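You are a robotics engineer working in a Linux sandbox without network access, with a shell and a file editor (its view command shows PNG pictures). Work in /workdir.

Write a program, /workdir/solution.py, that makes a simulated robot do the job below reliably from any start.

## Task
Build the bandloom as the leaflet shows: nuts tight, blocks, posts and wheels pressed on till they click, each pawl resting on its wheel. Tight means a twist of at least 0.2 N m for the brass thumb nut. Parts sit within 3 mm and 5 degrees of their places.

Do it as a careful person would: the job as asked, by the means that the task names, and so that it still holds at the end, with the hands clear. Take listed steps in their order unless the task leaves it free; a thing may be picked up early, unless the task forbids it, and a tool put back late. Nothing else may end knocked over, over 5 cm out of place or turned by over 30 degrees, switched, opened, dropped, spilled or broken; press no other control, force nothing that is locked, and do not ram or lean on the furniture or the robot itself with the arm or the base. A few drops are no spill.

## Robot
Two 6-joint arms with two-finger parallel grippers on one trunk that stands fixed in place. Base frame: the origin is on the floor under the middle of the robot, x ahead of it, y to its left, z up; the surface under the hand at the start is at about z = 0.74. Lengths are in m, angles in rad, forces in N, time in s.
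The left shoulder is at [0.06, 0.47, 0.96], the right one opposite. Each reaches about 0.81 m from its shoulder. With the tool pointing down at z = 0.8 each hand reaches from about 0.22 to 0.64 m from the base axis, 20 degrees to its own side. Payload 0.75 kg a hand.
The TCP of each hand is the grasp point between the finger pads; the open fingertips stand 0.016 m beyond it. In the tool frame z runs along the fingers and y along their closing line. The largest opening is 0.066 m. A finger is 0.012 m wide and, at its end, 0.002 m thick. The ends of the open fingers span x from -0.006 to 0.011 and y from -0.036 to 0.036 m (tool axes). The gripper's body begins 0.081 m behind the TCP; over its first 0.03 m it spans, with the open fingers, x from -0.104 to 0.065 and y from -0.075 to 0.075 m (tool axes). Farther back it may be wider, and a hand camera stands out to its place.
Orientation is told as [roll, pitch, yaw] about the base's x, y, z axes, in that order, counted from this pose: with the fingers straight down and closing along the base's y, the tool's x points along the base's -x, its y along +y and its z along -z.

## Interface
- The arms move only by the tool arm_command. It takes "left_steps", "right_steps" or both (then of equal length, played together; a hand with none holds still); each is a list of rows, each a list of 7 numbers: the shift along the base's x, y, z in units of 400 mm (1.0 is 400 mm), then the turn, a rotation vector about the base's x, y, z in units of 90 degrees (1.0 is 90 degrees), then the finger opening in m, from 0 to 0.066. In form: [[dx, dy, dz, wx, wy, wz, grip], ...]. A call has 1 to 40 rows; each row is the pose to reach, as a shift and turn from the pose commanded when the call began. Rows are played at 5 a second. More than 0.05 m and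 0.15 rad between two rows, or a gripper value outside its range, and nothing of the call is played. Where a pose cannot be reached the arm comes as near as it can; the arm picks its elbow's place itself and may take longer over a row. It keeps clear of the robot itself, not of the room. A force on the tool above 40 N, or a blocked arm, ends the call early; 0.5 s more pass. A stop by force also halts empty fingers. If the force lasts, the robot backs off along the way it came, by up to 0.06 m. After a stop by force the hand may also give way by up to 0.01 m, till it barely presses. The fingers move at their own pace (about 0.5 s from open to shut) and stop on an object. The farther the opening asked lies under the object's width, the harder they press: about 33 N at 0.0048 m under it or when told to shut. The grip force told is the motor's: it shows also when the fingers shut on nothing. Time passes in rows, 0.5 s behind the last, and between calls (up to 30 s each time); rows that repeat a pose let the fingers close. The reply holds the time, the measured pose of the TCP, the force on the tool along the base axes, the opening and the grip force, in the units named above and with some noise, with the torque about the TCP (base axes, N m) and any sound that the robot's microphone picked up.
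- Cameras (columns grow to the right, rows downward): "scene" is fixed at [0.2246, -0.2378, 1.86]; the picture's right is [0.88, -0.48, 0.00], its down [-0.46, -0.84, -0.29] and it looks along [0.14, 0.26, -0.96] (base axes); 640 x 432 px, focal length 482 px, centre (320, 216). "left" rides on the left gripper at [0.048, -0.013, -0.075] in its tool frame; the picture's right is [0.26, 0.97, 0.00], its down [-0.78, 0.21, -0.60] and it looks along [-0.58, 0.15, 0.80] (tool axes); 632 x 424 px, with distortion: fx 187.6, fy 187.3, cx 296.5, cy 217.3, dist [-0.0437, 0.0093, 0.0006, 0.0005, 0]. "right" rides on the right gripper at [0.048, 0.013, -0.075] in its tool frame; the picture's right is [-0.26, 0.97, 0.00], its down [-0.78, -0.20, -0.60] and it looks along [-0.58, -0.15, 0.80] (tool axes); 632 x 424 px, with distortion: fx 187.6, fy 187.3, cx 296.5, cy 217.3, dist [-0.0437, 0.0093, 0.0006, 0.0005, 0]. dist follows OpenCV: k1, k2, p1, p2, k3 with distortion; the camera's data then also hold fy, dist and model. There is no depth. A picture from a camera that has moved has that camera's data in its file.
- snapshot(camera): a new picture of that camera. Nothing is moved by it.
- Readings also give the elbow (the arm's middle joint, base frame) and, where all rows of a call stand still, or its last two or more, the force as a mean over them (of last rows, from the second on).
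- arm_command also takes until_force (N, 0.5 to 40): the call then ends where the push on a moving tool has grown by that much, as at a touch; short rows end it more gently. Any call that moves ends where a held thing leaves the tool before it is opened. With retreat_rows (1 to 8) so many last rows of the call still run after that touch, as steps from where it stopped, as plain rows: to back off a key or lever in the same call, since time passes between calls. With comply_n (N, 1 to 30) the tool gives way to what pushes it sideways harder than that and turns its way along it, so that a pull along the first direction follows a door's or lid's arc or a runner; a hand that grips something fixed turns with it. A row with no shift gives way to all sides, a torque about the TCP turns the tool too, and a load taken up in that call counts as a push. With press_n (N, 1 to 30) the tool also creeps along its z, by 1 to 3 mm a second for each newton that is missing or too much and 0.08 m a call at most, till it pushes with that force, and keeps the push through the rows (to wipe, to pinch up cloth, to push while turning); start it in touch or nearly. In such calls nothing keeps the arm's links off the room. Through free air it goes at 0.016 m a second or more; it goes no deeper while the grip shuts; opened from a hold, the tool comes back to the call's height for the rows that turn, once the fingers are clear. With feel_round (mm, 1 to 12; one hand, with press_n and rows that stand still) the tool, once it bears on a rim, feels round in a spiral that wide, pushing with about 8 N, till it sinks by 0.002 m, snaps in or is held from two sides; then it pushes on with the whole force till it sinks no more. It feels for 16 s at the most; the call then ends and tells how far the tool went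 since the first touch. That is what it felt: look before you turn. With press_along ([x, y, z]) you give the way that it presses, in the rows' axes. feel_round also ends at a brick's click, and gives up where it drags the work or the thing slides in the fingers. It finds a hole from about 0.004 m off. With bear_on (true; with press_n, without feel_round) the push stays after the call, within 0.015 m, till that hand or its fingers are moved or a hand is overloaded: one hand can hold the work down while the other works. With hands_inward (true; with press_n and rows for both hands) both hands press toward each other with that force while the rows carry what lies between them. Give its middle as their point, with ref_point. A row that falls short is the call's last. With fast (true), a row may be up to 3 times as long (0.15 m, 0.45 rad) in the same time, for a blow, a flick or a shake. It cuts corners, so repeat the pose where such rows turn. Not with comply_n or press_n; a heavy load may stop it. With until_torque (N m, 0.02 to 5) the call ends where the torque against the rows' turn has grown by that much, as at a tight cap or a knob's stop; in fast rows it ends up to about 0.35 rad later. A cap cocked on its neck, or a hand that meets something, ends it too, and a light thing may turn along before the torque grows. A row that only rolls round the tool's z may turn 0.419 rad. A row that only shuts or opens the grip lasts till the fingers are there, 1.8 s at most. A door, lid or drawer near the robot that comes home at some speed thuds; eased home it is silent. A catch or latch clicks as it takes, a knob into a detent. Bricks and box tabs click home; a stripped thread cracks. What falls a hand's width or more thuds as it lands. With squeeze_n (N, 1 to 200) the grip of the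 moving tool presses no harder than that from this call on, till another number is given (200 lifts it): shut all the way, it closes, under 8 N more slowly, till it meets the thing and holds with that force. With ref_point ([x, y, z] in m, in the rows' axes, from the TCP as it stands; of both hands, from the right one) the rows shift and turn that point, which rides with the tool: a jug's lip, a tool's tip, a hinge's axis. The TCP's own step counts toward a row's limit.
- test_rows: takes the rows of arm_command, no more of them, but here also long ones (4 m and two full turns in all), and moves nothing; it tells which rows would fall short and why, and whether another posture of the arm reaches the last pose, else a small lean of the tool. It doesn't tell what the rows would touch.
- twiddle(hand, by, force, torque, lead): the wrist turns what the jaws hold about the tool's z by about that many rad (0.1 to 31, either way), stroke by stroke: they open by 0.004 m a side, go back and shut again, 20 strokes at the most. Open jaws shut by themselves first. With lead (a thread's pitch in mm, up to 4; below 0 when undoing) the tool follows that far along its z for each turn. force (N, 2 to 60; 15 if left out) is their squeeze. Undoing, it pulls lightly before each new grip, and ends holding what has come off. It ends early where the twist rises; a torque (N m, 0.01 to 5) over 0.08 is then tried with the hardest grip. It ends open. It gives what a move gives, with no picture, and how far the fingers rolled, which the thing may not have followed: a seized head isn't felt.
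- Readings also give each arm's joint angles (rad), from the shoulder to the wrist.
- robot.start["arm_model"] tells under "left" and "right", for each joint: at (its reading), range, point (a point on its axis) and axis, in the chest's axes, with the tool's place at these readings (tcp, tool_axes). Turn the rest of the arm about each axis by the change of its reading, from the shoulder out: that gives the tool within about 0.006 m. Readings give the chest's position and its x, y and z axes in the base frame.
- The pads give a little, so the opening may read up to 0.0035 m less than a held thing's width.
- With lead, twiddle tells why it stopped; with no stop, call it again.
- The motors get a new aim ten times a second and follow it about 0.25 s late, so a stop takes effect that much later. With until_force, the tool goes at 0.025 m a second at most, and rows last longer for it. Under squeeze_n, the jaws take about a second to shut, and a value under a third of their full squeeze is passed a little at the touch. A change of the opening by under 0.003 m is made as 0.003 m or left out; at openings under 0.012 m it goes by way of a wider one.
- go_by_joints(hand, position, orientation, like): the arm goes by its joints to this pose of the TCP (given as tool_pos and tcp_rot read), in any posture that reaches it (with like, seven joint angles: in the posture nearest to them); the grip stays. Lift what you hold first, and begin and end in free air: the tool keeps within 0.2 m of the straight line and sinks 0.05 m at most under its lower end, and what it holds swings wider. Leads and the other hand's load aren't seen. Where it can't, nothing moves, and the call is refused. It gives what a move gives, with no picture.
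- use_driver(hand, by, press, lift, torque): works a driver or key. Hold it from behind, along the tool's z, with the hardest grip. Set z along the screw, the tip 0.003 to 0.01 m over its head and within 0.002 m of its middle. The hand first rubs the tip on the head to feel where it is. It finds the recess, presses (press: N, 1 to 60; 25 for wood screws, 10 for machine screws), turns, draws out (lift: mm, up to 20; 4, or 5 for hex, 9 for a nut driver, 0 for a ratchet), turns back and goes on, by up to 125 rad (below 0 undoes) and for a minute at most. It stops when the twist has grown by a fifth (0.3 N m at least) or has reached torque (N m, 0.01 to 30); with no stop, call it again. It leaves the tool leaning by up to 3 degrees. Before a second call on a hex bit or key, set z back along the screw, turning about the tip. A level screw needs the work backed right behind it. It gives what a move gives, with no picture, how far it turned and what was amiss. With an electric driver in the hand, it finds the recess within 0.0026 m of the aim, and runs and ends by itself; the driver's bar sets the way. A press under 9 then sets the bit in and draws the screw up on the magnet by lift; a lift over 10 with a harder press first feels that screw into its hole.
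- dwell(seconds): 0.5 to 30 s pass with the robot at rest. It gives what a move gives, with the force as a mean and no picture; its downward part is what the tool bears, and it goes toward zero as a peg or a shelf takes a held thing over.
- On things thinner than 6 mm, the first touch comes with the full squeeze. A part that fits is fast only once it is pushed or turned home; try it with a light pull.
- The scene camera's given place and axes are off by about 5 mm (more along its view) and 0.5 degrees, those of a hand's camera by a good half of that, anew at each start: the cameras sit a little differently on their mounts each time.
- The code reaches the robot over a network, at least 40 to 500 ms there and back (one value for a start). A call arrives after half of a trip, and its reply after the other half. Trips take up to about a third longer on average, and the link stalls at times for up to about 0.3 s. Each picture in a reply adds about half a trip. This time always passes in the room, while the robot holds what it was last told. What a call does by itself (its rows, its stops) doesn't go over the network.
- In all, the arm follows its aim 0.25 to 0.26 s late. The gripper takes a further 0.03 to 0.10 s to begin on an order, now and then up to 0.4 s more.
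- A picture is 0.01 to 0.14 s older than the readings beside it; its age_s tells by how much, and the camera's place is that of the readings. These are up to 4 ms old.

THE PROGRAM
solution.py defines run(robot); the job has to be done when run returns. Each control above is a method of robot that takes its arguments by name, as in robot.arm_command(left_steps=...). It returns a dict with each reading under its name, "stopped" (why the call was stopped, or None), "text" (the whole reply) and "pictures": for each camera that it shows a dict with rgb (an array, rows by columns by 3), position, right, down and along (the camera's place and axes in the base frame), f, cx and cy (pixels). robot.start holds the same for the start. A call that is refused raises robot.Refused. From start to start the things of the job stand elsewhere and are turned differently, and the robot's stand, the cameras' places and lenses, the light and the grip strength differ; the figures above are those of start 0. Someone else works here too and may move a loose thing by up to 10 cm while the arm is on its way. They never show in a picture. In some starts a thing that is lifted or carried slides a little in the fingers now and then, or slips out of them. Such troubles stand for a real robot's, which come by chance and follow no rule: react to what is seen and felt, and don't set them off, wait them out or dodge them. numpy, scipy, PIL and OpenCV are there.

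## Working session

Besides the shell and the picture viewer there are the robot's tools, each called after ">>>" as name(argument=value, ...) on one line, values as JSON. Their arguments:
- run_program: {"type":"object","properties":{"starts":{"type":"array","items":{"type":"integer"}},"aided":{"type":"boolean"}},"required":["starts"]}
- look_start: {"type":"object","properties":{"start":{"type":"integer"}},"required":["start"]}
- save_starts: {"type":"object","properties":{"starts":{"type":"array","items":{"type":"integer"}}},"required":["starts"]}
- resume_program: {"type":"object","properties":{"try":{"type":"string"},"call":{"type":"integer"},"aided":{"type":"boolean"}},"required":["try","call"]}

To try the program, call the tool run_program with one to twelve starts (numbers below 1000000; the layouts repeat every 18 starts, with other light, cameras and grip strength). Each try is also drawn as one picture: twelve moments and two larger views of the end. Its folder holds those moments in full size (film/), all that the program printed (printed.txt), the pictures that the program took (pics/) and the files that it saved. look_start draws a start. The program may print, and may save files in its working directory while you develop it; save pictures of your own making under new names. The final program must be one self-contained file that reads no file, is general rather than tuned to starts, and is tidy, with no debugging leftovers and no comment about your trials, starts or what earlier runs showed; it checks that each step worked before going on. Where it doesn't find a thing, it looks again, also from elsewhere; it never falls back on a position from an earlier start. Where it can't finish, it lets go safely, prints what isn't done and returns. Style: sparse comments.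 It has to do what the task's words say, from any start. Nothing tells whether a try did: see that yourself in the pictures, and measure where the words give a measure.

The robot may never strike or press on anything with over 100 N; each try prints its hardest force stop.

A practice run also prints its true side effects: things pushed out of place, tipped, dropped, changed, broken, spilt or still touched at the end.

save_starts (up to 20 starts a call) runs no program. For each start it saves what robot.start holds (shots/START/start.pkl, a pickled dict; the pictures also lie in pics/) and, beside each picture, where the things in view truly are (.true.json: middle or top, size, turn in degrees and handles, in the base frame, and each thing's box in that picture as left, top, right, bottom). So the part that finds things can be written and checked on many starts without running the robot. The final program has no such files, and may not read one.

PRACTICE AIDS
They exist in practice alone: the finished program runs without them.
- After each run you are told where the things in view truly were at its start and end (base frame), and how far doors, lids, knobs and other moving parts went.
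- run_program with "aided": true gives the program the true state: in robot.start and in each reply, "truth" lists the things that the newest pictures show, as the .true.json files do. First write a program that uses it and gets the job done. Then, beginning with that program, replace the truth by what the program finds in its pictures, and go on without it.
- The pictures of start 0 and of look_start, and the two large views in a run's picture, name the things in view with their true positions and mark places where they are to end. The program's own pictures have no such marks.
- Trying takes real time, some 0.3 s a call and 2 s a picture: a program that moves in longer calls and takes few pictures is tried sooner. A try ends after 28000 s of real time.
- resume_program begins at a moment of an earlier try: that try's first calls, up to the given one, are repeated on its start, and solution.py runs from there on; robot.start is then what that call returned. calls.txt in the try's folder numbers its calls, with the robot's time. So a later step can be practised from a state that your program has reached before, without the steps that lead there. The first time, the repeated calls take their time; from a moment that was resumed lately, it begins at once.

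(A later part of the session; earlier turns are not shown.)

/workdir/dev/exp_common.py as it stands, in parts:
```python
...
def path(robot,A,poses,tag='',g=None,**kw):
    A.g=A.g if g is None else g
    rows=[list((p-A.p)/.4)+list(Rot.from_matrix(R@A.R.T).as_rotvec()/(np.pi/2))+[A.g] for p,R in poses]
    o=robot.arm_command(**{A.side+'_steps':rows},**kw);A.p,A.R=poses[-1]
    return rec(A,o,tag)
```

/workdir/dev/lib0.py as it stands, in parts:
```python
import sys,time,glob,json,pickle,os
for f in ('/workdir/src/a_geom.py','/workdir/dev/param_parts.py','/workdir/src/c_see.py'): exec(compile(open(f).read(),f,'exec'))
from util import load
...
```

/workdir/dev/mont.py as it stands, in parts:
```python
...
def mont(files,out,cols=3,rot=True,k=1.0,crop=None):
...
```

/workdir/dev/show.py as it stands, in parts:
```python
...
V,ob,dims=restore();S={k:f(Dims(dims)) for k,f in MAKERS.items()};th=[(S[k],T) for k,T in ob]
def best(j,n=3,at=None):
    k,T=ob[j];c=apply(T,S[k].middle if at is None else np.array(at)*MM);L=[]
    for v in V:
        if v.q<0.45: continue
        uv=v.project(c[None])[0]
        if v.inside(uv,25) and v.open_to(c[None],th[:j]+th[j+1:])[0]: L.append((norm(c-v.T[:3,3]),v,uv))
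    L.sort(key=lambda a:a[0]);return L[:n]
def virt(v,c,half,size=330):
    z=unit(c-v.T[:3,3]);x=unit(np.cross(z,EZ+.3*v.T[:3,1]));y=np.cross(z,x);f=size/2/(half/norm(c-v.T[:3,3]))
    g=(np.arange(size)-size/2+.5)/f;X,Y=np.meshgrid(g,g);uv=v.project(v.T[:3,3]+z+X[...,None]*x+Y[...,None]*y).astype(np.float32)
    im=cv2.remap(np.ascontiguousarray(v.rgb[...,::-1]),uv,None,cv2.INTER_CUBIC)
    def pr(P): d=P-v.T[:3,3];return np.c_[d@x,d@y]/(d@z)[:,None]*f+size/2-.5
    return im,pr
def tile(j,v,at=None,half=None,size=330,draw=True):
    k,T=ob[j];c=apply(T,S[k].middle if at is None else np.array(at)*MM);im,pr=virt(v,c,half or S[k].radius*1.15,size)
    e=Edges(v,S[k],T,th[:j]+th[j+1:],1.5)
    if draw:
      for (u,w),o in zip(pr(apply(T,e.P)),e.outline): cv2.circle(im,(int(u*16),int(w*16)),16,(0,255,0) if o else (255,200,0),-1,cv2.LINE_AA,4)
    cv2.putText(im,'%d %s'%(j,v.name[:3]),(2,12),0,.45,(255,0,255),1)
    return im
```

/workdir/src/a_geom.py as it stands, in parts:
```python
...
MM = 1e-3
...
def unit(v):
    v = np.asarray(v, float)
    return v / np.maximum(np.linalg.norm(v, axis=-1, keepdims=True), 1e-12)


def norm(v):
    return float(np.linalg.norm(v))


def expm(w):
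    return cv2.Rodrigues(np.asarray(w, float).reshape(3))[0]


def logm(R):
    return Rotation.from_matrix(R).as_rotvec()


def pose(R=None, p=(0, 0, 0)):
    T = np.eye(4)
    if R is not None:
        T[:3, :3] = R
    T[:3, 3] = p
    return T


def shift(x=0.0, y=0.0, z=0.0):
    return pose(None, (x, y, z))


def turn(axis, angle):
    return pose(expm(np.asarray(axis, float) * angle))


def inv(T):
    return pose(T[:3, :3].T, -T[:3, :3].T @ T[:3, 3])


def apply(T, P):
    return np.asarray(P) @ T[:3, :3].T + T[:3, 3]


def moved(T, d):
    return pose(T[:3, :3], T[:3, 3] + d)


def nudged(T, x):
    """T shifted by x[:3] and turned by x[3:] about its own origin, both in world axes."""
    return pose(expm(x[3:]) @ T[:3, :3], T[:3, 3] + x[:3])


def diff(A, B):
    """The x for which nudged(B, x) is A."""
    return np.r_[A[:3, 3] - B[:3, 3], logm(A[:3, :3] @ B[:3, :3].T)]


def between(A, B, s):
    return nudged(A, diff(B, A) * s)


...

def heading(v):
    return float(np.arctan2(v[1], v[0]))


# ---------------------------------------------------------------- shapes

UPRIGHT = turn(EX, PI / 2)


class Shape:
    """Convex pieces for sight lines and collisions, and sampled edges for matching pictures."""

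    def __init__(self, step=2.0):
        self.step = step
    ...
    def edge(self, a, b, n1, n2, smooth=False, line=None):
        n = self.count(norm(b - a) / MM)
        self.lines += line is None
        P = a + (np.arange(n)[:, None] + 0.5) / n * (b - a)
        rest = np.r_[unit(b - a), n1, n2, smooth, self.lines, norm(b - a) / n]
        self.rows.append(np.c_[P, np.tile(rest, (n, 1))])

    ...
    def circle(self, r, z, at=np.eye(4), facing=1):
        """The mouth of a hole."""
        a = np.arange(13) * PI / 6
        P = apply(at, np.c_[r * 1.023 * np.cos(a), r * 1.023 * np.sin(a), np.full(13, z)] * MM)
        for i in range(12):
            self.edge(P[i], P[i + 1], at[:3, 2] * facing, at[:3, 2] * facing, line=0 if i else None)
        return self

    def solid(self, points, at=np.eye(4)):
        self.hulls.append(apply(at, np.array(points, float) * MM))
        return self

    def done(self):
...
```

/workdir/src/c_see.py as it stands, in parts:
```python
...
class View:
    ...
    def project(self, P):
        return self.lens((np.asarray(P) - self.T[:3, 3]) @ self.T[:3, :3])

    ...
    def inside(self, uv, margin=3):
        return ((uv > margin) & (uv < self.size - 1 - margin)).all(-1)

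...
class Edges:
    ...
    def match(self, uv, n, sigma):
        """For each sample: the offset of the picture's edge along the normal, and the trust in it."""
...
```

```bash
cd /workdir/dev && cat > t.py <<'E'
from show import *
print(' '.join('%s=%.1f'%kv for kv in dims.items()))
for j,(k,T) in enumerate(ob): print(j,k,(T[:3,3]*1e3).round(1),np.degrees(heading(T[:3,0])).round(1),T[:3,2].round(2))
ims=[]
for at in [(0,dims['mid']-40,10),(70,96,20),(-70,dims['mid']-55,4),(-152,-115,-6),(152,-115,-6)]:
    for d,v,uv in best(0,2,at): ims.append(tile(0,v,at,.03,300))
for j in (6,3,9,13):
    for d,v,uv in best(j,2): ims.append(tile(j,v,size=300,draw=False))
mont(ims,'../pics/m.png',6)
E
python3 t.py
```

```text
bt=11.2 mid=-20.8 dow=54.9 stud=40.1 wall=82.0 dx=69.9 dr=2.0 dh=8.3 sr=2.6 sh=20.8 pr=2.6 ph=46.0 px=70.0 py=95.6 H=74.8 h=49.8 cz=62.8 cx=138.0 bx=115.0 bw=6.5 bz=44.9 r1=79.8 r2=69.9 e1=92.9 e2=90.9 e3=73.8 e4=69.9 eH=88.7 nx=54.9 nw=6.4 nz=39.9 mw=10.4 mz=36.9 wt=6.7 fx=84.9 fy=57.0 ft=9.6 hr=3.4 hr2=3.5 ex=81.9 ez=79.5 er=2.9 el=24.9 k1=74.1 k2=89.8 kz=9.8 kh=21.9 kt=5.7 jr=6.0 j0=93.4 j1=72.9 br=14.2 c0=90.0 cr=8.9 c1=92.5 ar=5.9 a1=107.1 ow=13.7 ot=6.7 oh=14.5 sw=5.9 st=6.8 sl=17.3 p0=15.9 p1=11.9 pH=63.4 ps=4.9 pz=49.4 pt=7.9 tw=9.8 tt=6.7 tl=11.7 ey=8.6 aw=4.6 aw2=5.5 aw3=-0.1 aw4=1.5 ak=29.4 t0=31.0 t1=31.8 t2=33.8 t3=34.3 ty=8.4 al=41.7 eh=3.2 w0=15.4 wz=7.9 w1=16.0 w2=15.5 w3=24.9 w4=11.9 wr=23.9 nr=12.6 nb=7.7 nq=-2.4 nh=3.4 yr=13.7 yz=22.3 yh=27.5 yo=3.4 ht=3.6 hh=15.9 hw=60.7 hb=66.2 hc=54.7 ux=16.8 uy=12.9 uh=12.8 uw=5.7 vx=13.0 vy=13.6 vh=17.7 mx=171.0 my=431.1
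0 base [530.2  92.6 761.7] -90.2 [0. 0. 1.]
1 plain [494.8 392.8 748.7] 179.9 [ 0. -0.  1.]
2 eared [433.  516.9 749.1] 173.6 [ 0. -0.  1.]
3 heddle [554.8 289.8 818.1] -0.1 [ 0. -0.  1.]
4 brace [ 558.4 -225.9  748.9] -0.1 [0. 0. 1.]
5 brace [ 593.2 -264.1  748.9] -4.0 [-0.  0.  1.]
6 beam [ 565.2 -109.6  770.2] -103.4 [-1.  0. -0.]
7 beam [ 565.  -171.6  770.5] -21.3 [-1.  0.  0.]
8 pawl [ 373.3 -269.4  755. ] 177.4 [ 0. -0. -1.]
9 pawl [ 398.2 -347.1  755.1] -104.2 [ 0.01 -0.24  0.97]
10 bobbin [ 444.  -389.2  754.5] -1.6 [0.03 1.   0.  ]
11 nut [359.2 232.6 755.9] -5.9 [-0.  0.  1.]
12 nut [311.  344.9 748.4] 57.0 [-0.29 -0.    0.96]
13 wheel [318.3 107.4 748.2] 3.3 [-0.35  0.    0.94]
14 wheel [ 333.6 -192.2  749. ] -4.7 [0. 0. 1.]
15 block [380.5 -72.2 755.7] -10.0 [ 0.17  0.98 -0.  ]
16 block [327.8 -11.8 755.5] 172.9 [-0.12 -0.99  0.01]
17 block [ 441.1 -263.7  755.9] 15.7 [-0.27  0.96 -0.  ]
18 block [ 309.3 -333.3  752.5] -0.6 [0.   1.   0.02]
19 post [ 508.9 -335.6  756.8] -18.6 [ 0.32  0.95 -0.  ]
20 post [ 669.7 -343.   756.6] -16.9 [ 0.26  0.96 -0.09]
21 socket [ 421.7 -107.6  748.8] -0.2 [-0.  0.  1.]
22 socket [ 421.6 -167.6  748.9] -0.3 [-0.  0.  1.]
23 socket [ 421.4 -227.5  749. ] -0.1 [-0.  0.  1.]
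24 socket [ 421.1 -287.4  749. ] -0.1 [0. 0. 1.]
25 wide_socket [ 553.  -323.9  748.9] -0.3 [-0.  0.  1.]
26 wide_socket [ 627.8 -324.1  749. ] -0.4 [-0.  0.  1.]
27 mat [494.1  84.1 748. ] -0.1 [0. 0. 1.]
```

View /workdir/pics/m.png

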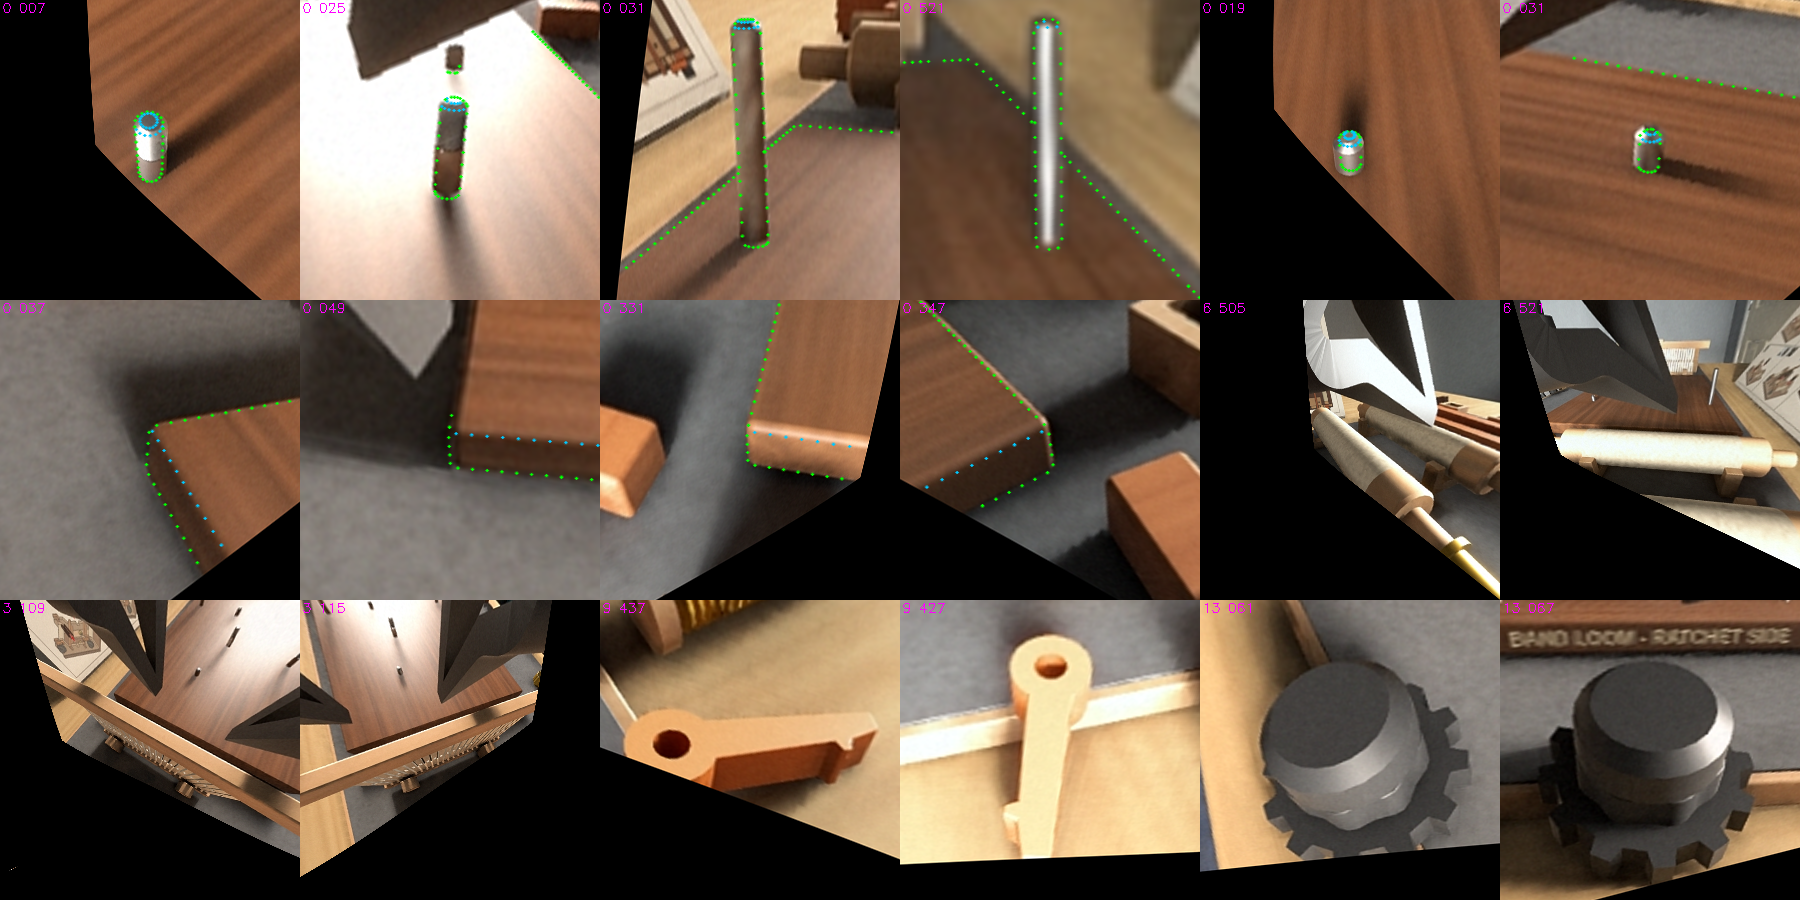

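```bash
cd /workdir && python3 - <<'E'
s=open('src/a_geom.py').read()
s=s.replace('''def inv(T):
    return pose(T[:3, :3].T, -T[:3, :3].T @ T[:3, 3])


def apply(T, P):
    return np.asarray(P) @ T[:3, :3].T + T[:3, 3]


def moved(T, d):
    return pose(T[:3, :3], T[:3, 3] + d)


def nudged(T, x):
    """T shifted by x[:3] and turned by x[3:] about its own origin, both in world axes."""
    return pose(expm(x[3:]) @ T[:3, :3], T[:3, 3] + x[:3])
''','''def inv(T):
    R = np.swapaxes(T[..., :3, :3], -1, -2)
    return pose(R, -(R @ T[..., :3, 3:])[..., 0])


def apply(T, P):
    P = np.asarray(P)
    return P @ np.swapaxes(T[..., :3, :3], -1, -2) + (T[..., :3, 3] if P.ndim == 1 else T[..., None, :3, 3])


def moved(T, d):
    return pose(T[..., :3, :3], T[..., :3, 3] + d)


def nudged(T, x):
    """T shifted by x[:3] and turned by x[3:] about its own origin, both in world axes."""
    return pose(expm(x[..., 3:]) @ T[..., :3, :3], T[..., :3, 3] + x[..., :3])
''')
s=s.replace('''    return cv2.Rodrigues(np.asarray(w, float).reshape(3))[0]
''','''    w = np.array(w, float)
    if w.ndim == 1:
        return cv2.Rodrigues(w)[0]
    return Rotation.from_rotvec(w.reshape(-1, 3)).as_matrix().reshape(w.shape + (3,))
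''')
s=s.replace('''def pose(R=None, p=(0, 0, 0)):
    T = np.eye(4)
    if R is not None:
        T[:3, :3] = R
    T[:3, 3] = p
    return T


def shift(x=0.0, y=0.0, z=0.0):
    return pose(None, (x, y, z))


def turn(axis, angle):
    return pose(expm(np.asarray(axis, float) * angle))
''','''def pose(R=np.eye(3), p=np.zeros(3)):
    """One pose, or a stack of them; the helpers below take stacks too."""
    p = np.asarray(p)
    T = np.zeros(max(R.shape[:-2], p.shape[:-1], key=len) + (4, 4))
    T[..., :3, :3], T[..., :3, 3], T[..., 3, 3] = R, p, 1
    return T


def shift(x=0.0, y=0.0, z=0.0):
    return pose(p=(x, y, z))


def at_mm(x=0.0, y=0.0, z=0.0):
    return shift(x * MM, y * MM, z * MM)


def turn(axis, angle):
    return pose(expm(np.multiply.outer(angle, axis)))
''')
s=s.replace('''    return np.r_[A[:3, 3] - B[:3, 3], logm(A[:3, :3] @ B[:3, :3].T)]
''','''    return np.concatenate([A[..., :3, 3] - B[..., :3, 3], logm(A[..., :3, :3] @ np.swapaxes(B[..., :3, :3], -1, -2))], -1)
''')
s=s.replace("nudged(A, diff(B, A) * s)","nudged(A, np.multiply.outer(s, diff(B, A)))")
s=s.replace('''def heading(v):
    return float(np.arctan2(v[1], v[0]))
''','''def heading(v):
    return float(np.arctan2(v[1], v[0]))


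def angle(a, b):
    return np.arccos(np.clip((unit(a) * unit(b)).sum(-1), -1, 1))


def swing(a, b):
    """The least rotation that takes the direction a to b."""
    axis = np.cross(a, b)
    return expm(unit(axis if norm(axis) > 1e-9 else np.cross(a, (0.6, 0.64, 0.48))) * angle(a, b))
''')
s=s.replace('''    def solid(self, points, at=np.eye(4)):
        self.hulls.append(apply(at, np.array(points, float) * MM))
        return self
''','''    def solid(self, points, at=np.eye(4), edges=False):
        P = apply(at, np.array(points, float) * MM)
        self.hulls.append(P)
        hull = ConvexHull(P)
        for i, N in enumerate(hull.equations[:, :3] if edges else ()):
            for k, j in enumerate(hull.neighbors[i]):
                M = hull.equations[j, :3]
                if j > i and N @ M < 0.9999:
                    self.edge(*P[np.delete(hull.simplices[i], k)], N, M, smooth=N @ M > 0.8)
        return self

    def block(self, xs, ys, zs, at=np.eye(4)):
        """A box that takes up room but has no edges to match."""
        return self.solid(list(itertools.product(xs, ys, zs)), at)
''')
open('src/a_geom.py','w').write(s)
E
cat > dev/t.py <<'E'
import sys;sys.path.insert(0,'/workdir/dev')
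from show import *
ims=[]
def pt(c,n=3,half=.035):
    c=np.array(c);L=sorted([(norm(c-v.T[:3,3]),i) for i,v in enumerate(V) if v.q>.45 and v.inside(v.project(c[None]),25)[0] and not v.mask[tuple(v.project(c[None])[0].astype(int)[::-1])]])
    for d,i in L[:n]:
        v=V[i];im,pr=virt(v,c,half,300)
        for P in [c+np.array([a,b,0])*.01 for a in range(-3,4) for b in range(-3,4)]:
            P[2]=.749;u=pr(P[None])[0];cv2.circle(im,(int(u[0]),int(u[1])),1,(0,0,255) if norm((P-c)[:2])<1e-6 else (0,255,0),-1)
        for z in (.759,.769,.779):
            u=pr(np.array([[c[0],c[1],z]]))[0];cv2.circle(im,(int(u[0]),int(u[1])),2,(255,0,255),-1)
        u=pr(np.array([[c[0]+.03,c[1],.749]]))[0];cv2.putText(im,'x',(int(u[0]),int(u[1])),0,.5,(0,255,255))
        ims.append(im)
pt([.515,-.1716,.76],6);pt([.615,-.1096,.76],3);pt([.51,.2898,.76],6);pt([.60,.2898,.76],3)
mont(ims,'../pics/m.png',6)
E
cd dev && python3 t.py
```

```text
(no output)
```

View /workdir/pics/m.png

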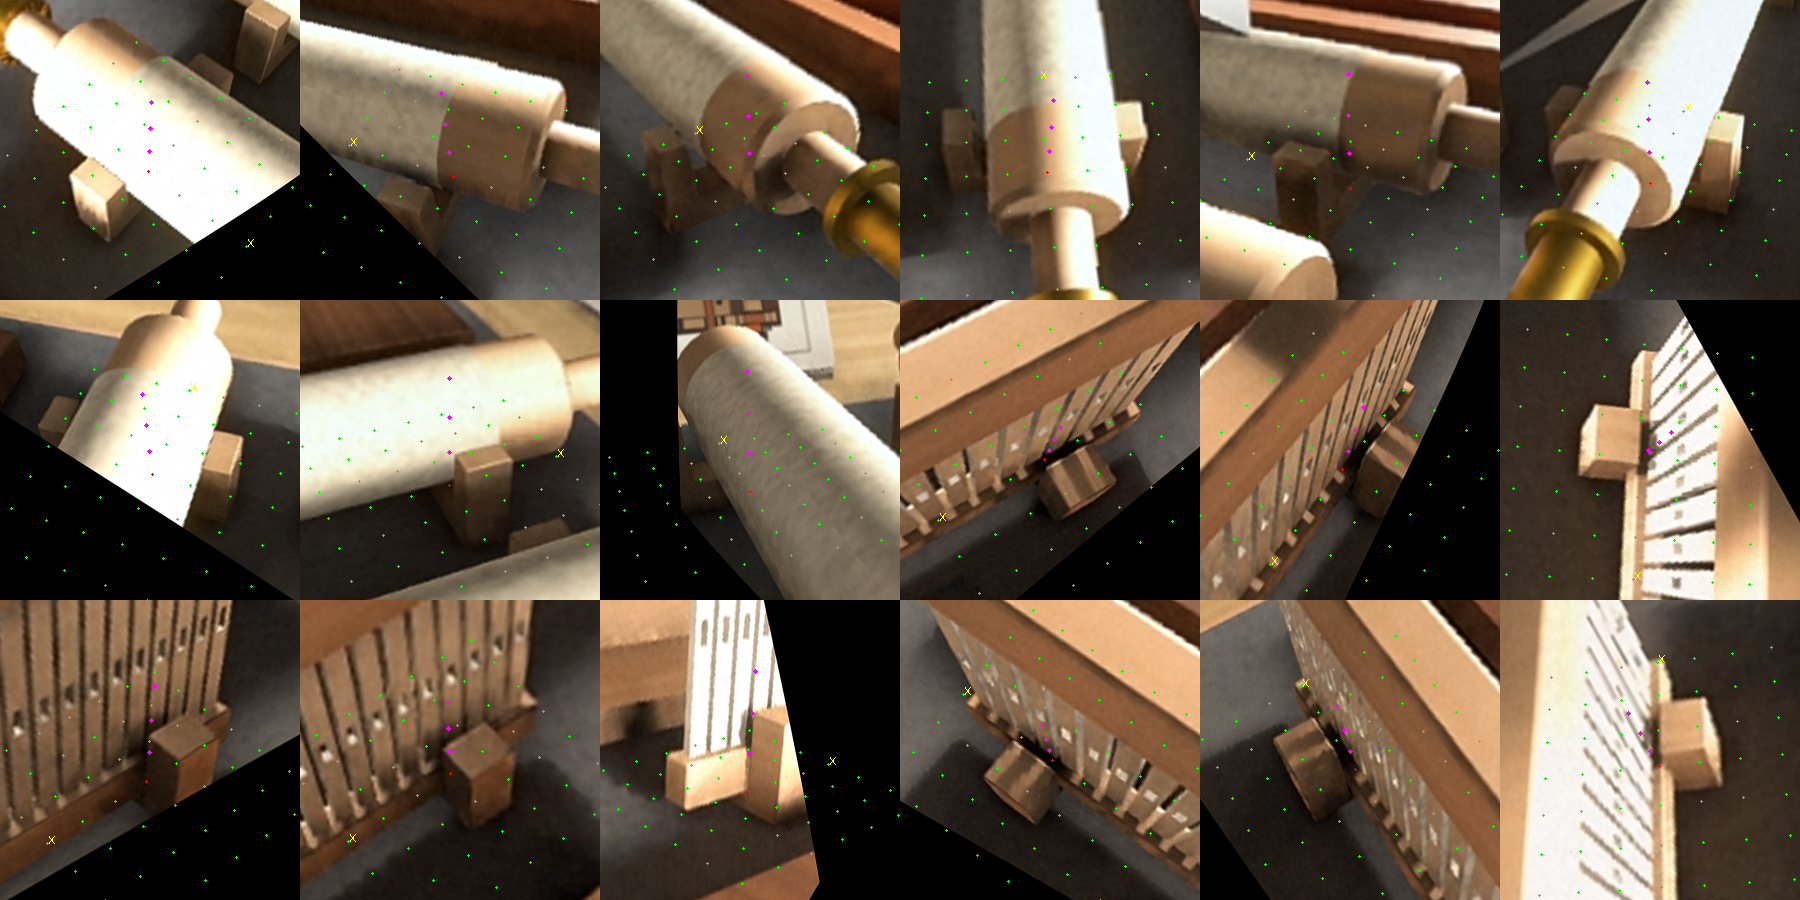

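```bash
cd /workdir && ls -la . src dev runs
```

```text
.:
total 44
drwxr-xr-x  8 agent agent 4096 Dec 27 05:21 .
drwxr-xr-x 22 root  root  4096 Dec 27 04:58 ..
drwxr-xr-x  2 agent agent 4096 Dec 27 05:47 dev
drwxr-xr-x  2 agent agent 4096 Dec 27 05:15 pics
drwxr-xr-x 17 agent agent 4096 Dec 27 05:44 runs
drwxr-xr-x 20 agent agent 4096 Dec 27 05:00 shots
-rw-r--r--  1 agent agent 5502 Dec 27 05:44 solution.py
drwxr-xr-x  2 agent agent 4096 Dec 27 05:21 src
drwxr-xr-x  3 agent agent 4096 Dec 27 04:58 start0

dev:
total 200
drwxr-xr-x 2 agent agent  4096 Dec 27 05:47 .
drwxr-xr-x 8 agent agent  4096 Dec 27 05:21 ..
-rw-r--r-- 1 agent agent  6896 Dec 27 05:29 J_left.npy
-rw-r--r-- 1 agent agent  7760 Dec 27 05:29 J_right.npy
-rw-r--r-- 1 agent agent  3035 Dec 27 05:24 b0.txt
-rw-r--r-- 1 agent agent  3033 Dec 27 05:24 b1.txt
-rw-r--r-- 1 agent agent  4357 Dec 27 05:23 bundle.py
-rw-r--r-- 1 agent agent  3794 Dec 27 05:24 bundle2.py
-rw-r--r-- 1 agent agent   905 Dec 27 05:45 cal0.pkl
-rw-r--r-- 1 agent agent  1100 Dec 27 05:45 cal0.py
-rw-r--r-- 1 agent agent 12189 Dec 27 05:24 cams0.pkl
-rw-r--r-- 1 agent agent 12190 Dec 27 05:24 cams1.pkl
-rw-r--r-- 1 agent agent  1764 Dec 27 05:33 exp1.py
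-rw-r--r-- 1 agent agent  1410 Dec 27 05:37 exp2.py
-rw-r--r-- 1 agent agent   777 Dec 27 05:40 exp3.py
-rw-r--r-- 1 agent agent  1452 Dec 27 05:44 exp4.py
-rw-r--r-- 1 agent agent   861 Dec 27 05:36 exp_common.py
-rw-r--r-- 1 agent agent  3189 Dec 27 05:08 explore_lib.py
-rw-r--r-- 1 agent agent  1165 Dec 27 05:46 fing.py
-rw-r--r-- 1 agent agent  2928 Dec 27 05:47 fing2.py
-rw-r--r-- 1 agent agent  1338 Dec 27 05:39 fr.py
-rw-r--r-- 1 agent agent  2064 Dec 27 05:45 hv.py
-rw-r--r-- 1 agent agent  2219 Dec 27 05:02 kin.py
-rw-r--r-- 1 agent agent  3140 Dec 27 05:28 kinfit.py
-rw-r--r-- 1 agent agent  2695 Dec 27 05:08 leaf.py
-rw-r--r-- 1 agent agent  1749 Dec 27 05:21 lib0.py
-rw-r--r-- 1 agent agent   855 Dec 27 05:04 mont.py
-rw-r--r-- 1 agent agent  5663 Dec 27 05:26 param_parts.py
-rw-r--r-- 1 agent agent  1041 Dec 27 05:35 plot.py
-rw-r--r-- 1 agent agent  1751 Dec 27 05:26 r2.py
-rw-r--r-- 1 agent agent  1559 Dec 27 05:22 scene0.py
-rw-r--r-- 1 agent agent  1340 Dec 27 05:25 show.py
-rw-r--r-- 1 agent agent 29573 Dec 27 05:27 state.pkl
-rw-r--r-- 1 agent agent   951 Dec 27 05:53 t.py
-rw-r--r-- 1 agent agent  1125 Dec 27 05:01 util.py

runs:
total 68
drwxr-xr-x 17 agent agent 4096 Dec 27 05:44 .
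drwxr-xr-x  8 agent agent 4096 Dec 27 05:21 ..
drwxr-xr-x  3 agent agent 4096 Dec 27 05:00 002_start1
drwxr-xr-x  4 agent agent 4096 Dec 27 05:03 003_start0
drwxr-xr-x  4 agent agent 4096 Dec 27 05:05 004_start0
drwxr-xr-x  4 agent agent 4096 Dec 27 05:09 005_start0
drwxr-xr-x  4 agent agent 4096 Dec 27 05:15 006_start0
drwxr-xr-x  4 agent agent 4096 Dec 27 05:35 007_start0
drwxr-xr-x  4 agent agent 4096 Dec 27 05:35 007_start1
drwxr-xr-x  4 agent agent 4096 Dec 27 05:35 007_start2
drwxr-xr-x  4 agent agent 4096 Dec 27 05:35 007_start3
drwxr-xr-x  4 agent agent 4096 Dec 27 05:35 007_start4
drwxr-xr-x  4 agent agent 4096 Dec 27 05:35 007_start5
drwxr-xr-x  4 agent agent 4096 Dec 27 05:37 008_start0
drwxr-xr-x  4 agent agent 4096 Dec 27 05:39 009_start0
drwxr-xr-x  4 agent agent 4096 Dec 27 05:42 010_start0
drwxr-xr-x  4 agent agent 4096 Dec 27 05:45 011_start0

src:
total 36
drwxr-xr-x 2 agent agent 4096 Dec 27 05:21 .
drwxr-xr-x 8 agent agent 4096 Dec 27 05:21 ..
-rw-r--r-- 1 agent agent 9982 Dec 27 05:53 a_geom.py
-rw-r--r-- 1 agent agent 5679 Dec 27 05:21 b_parts.py
-rw-r--r-- 1 agent agent 6226 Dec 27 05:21 c_see.py
```

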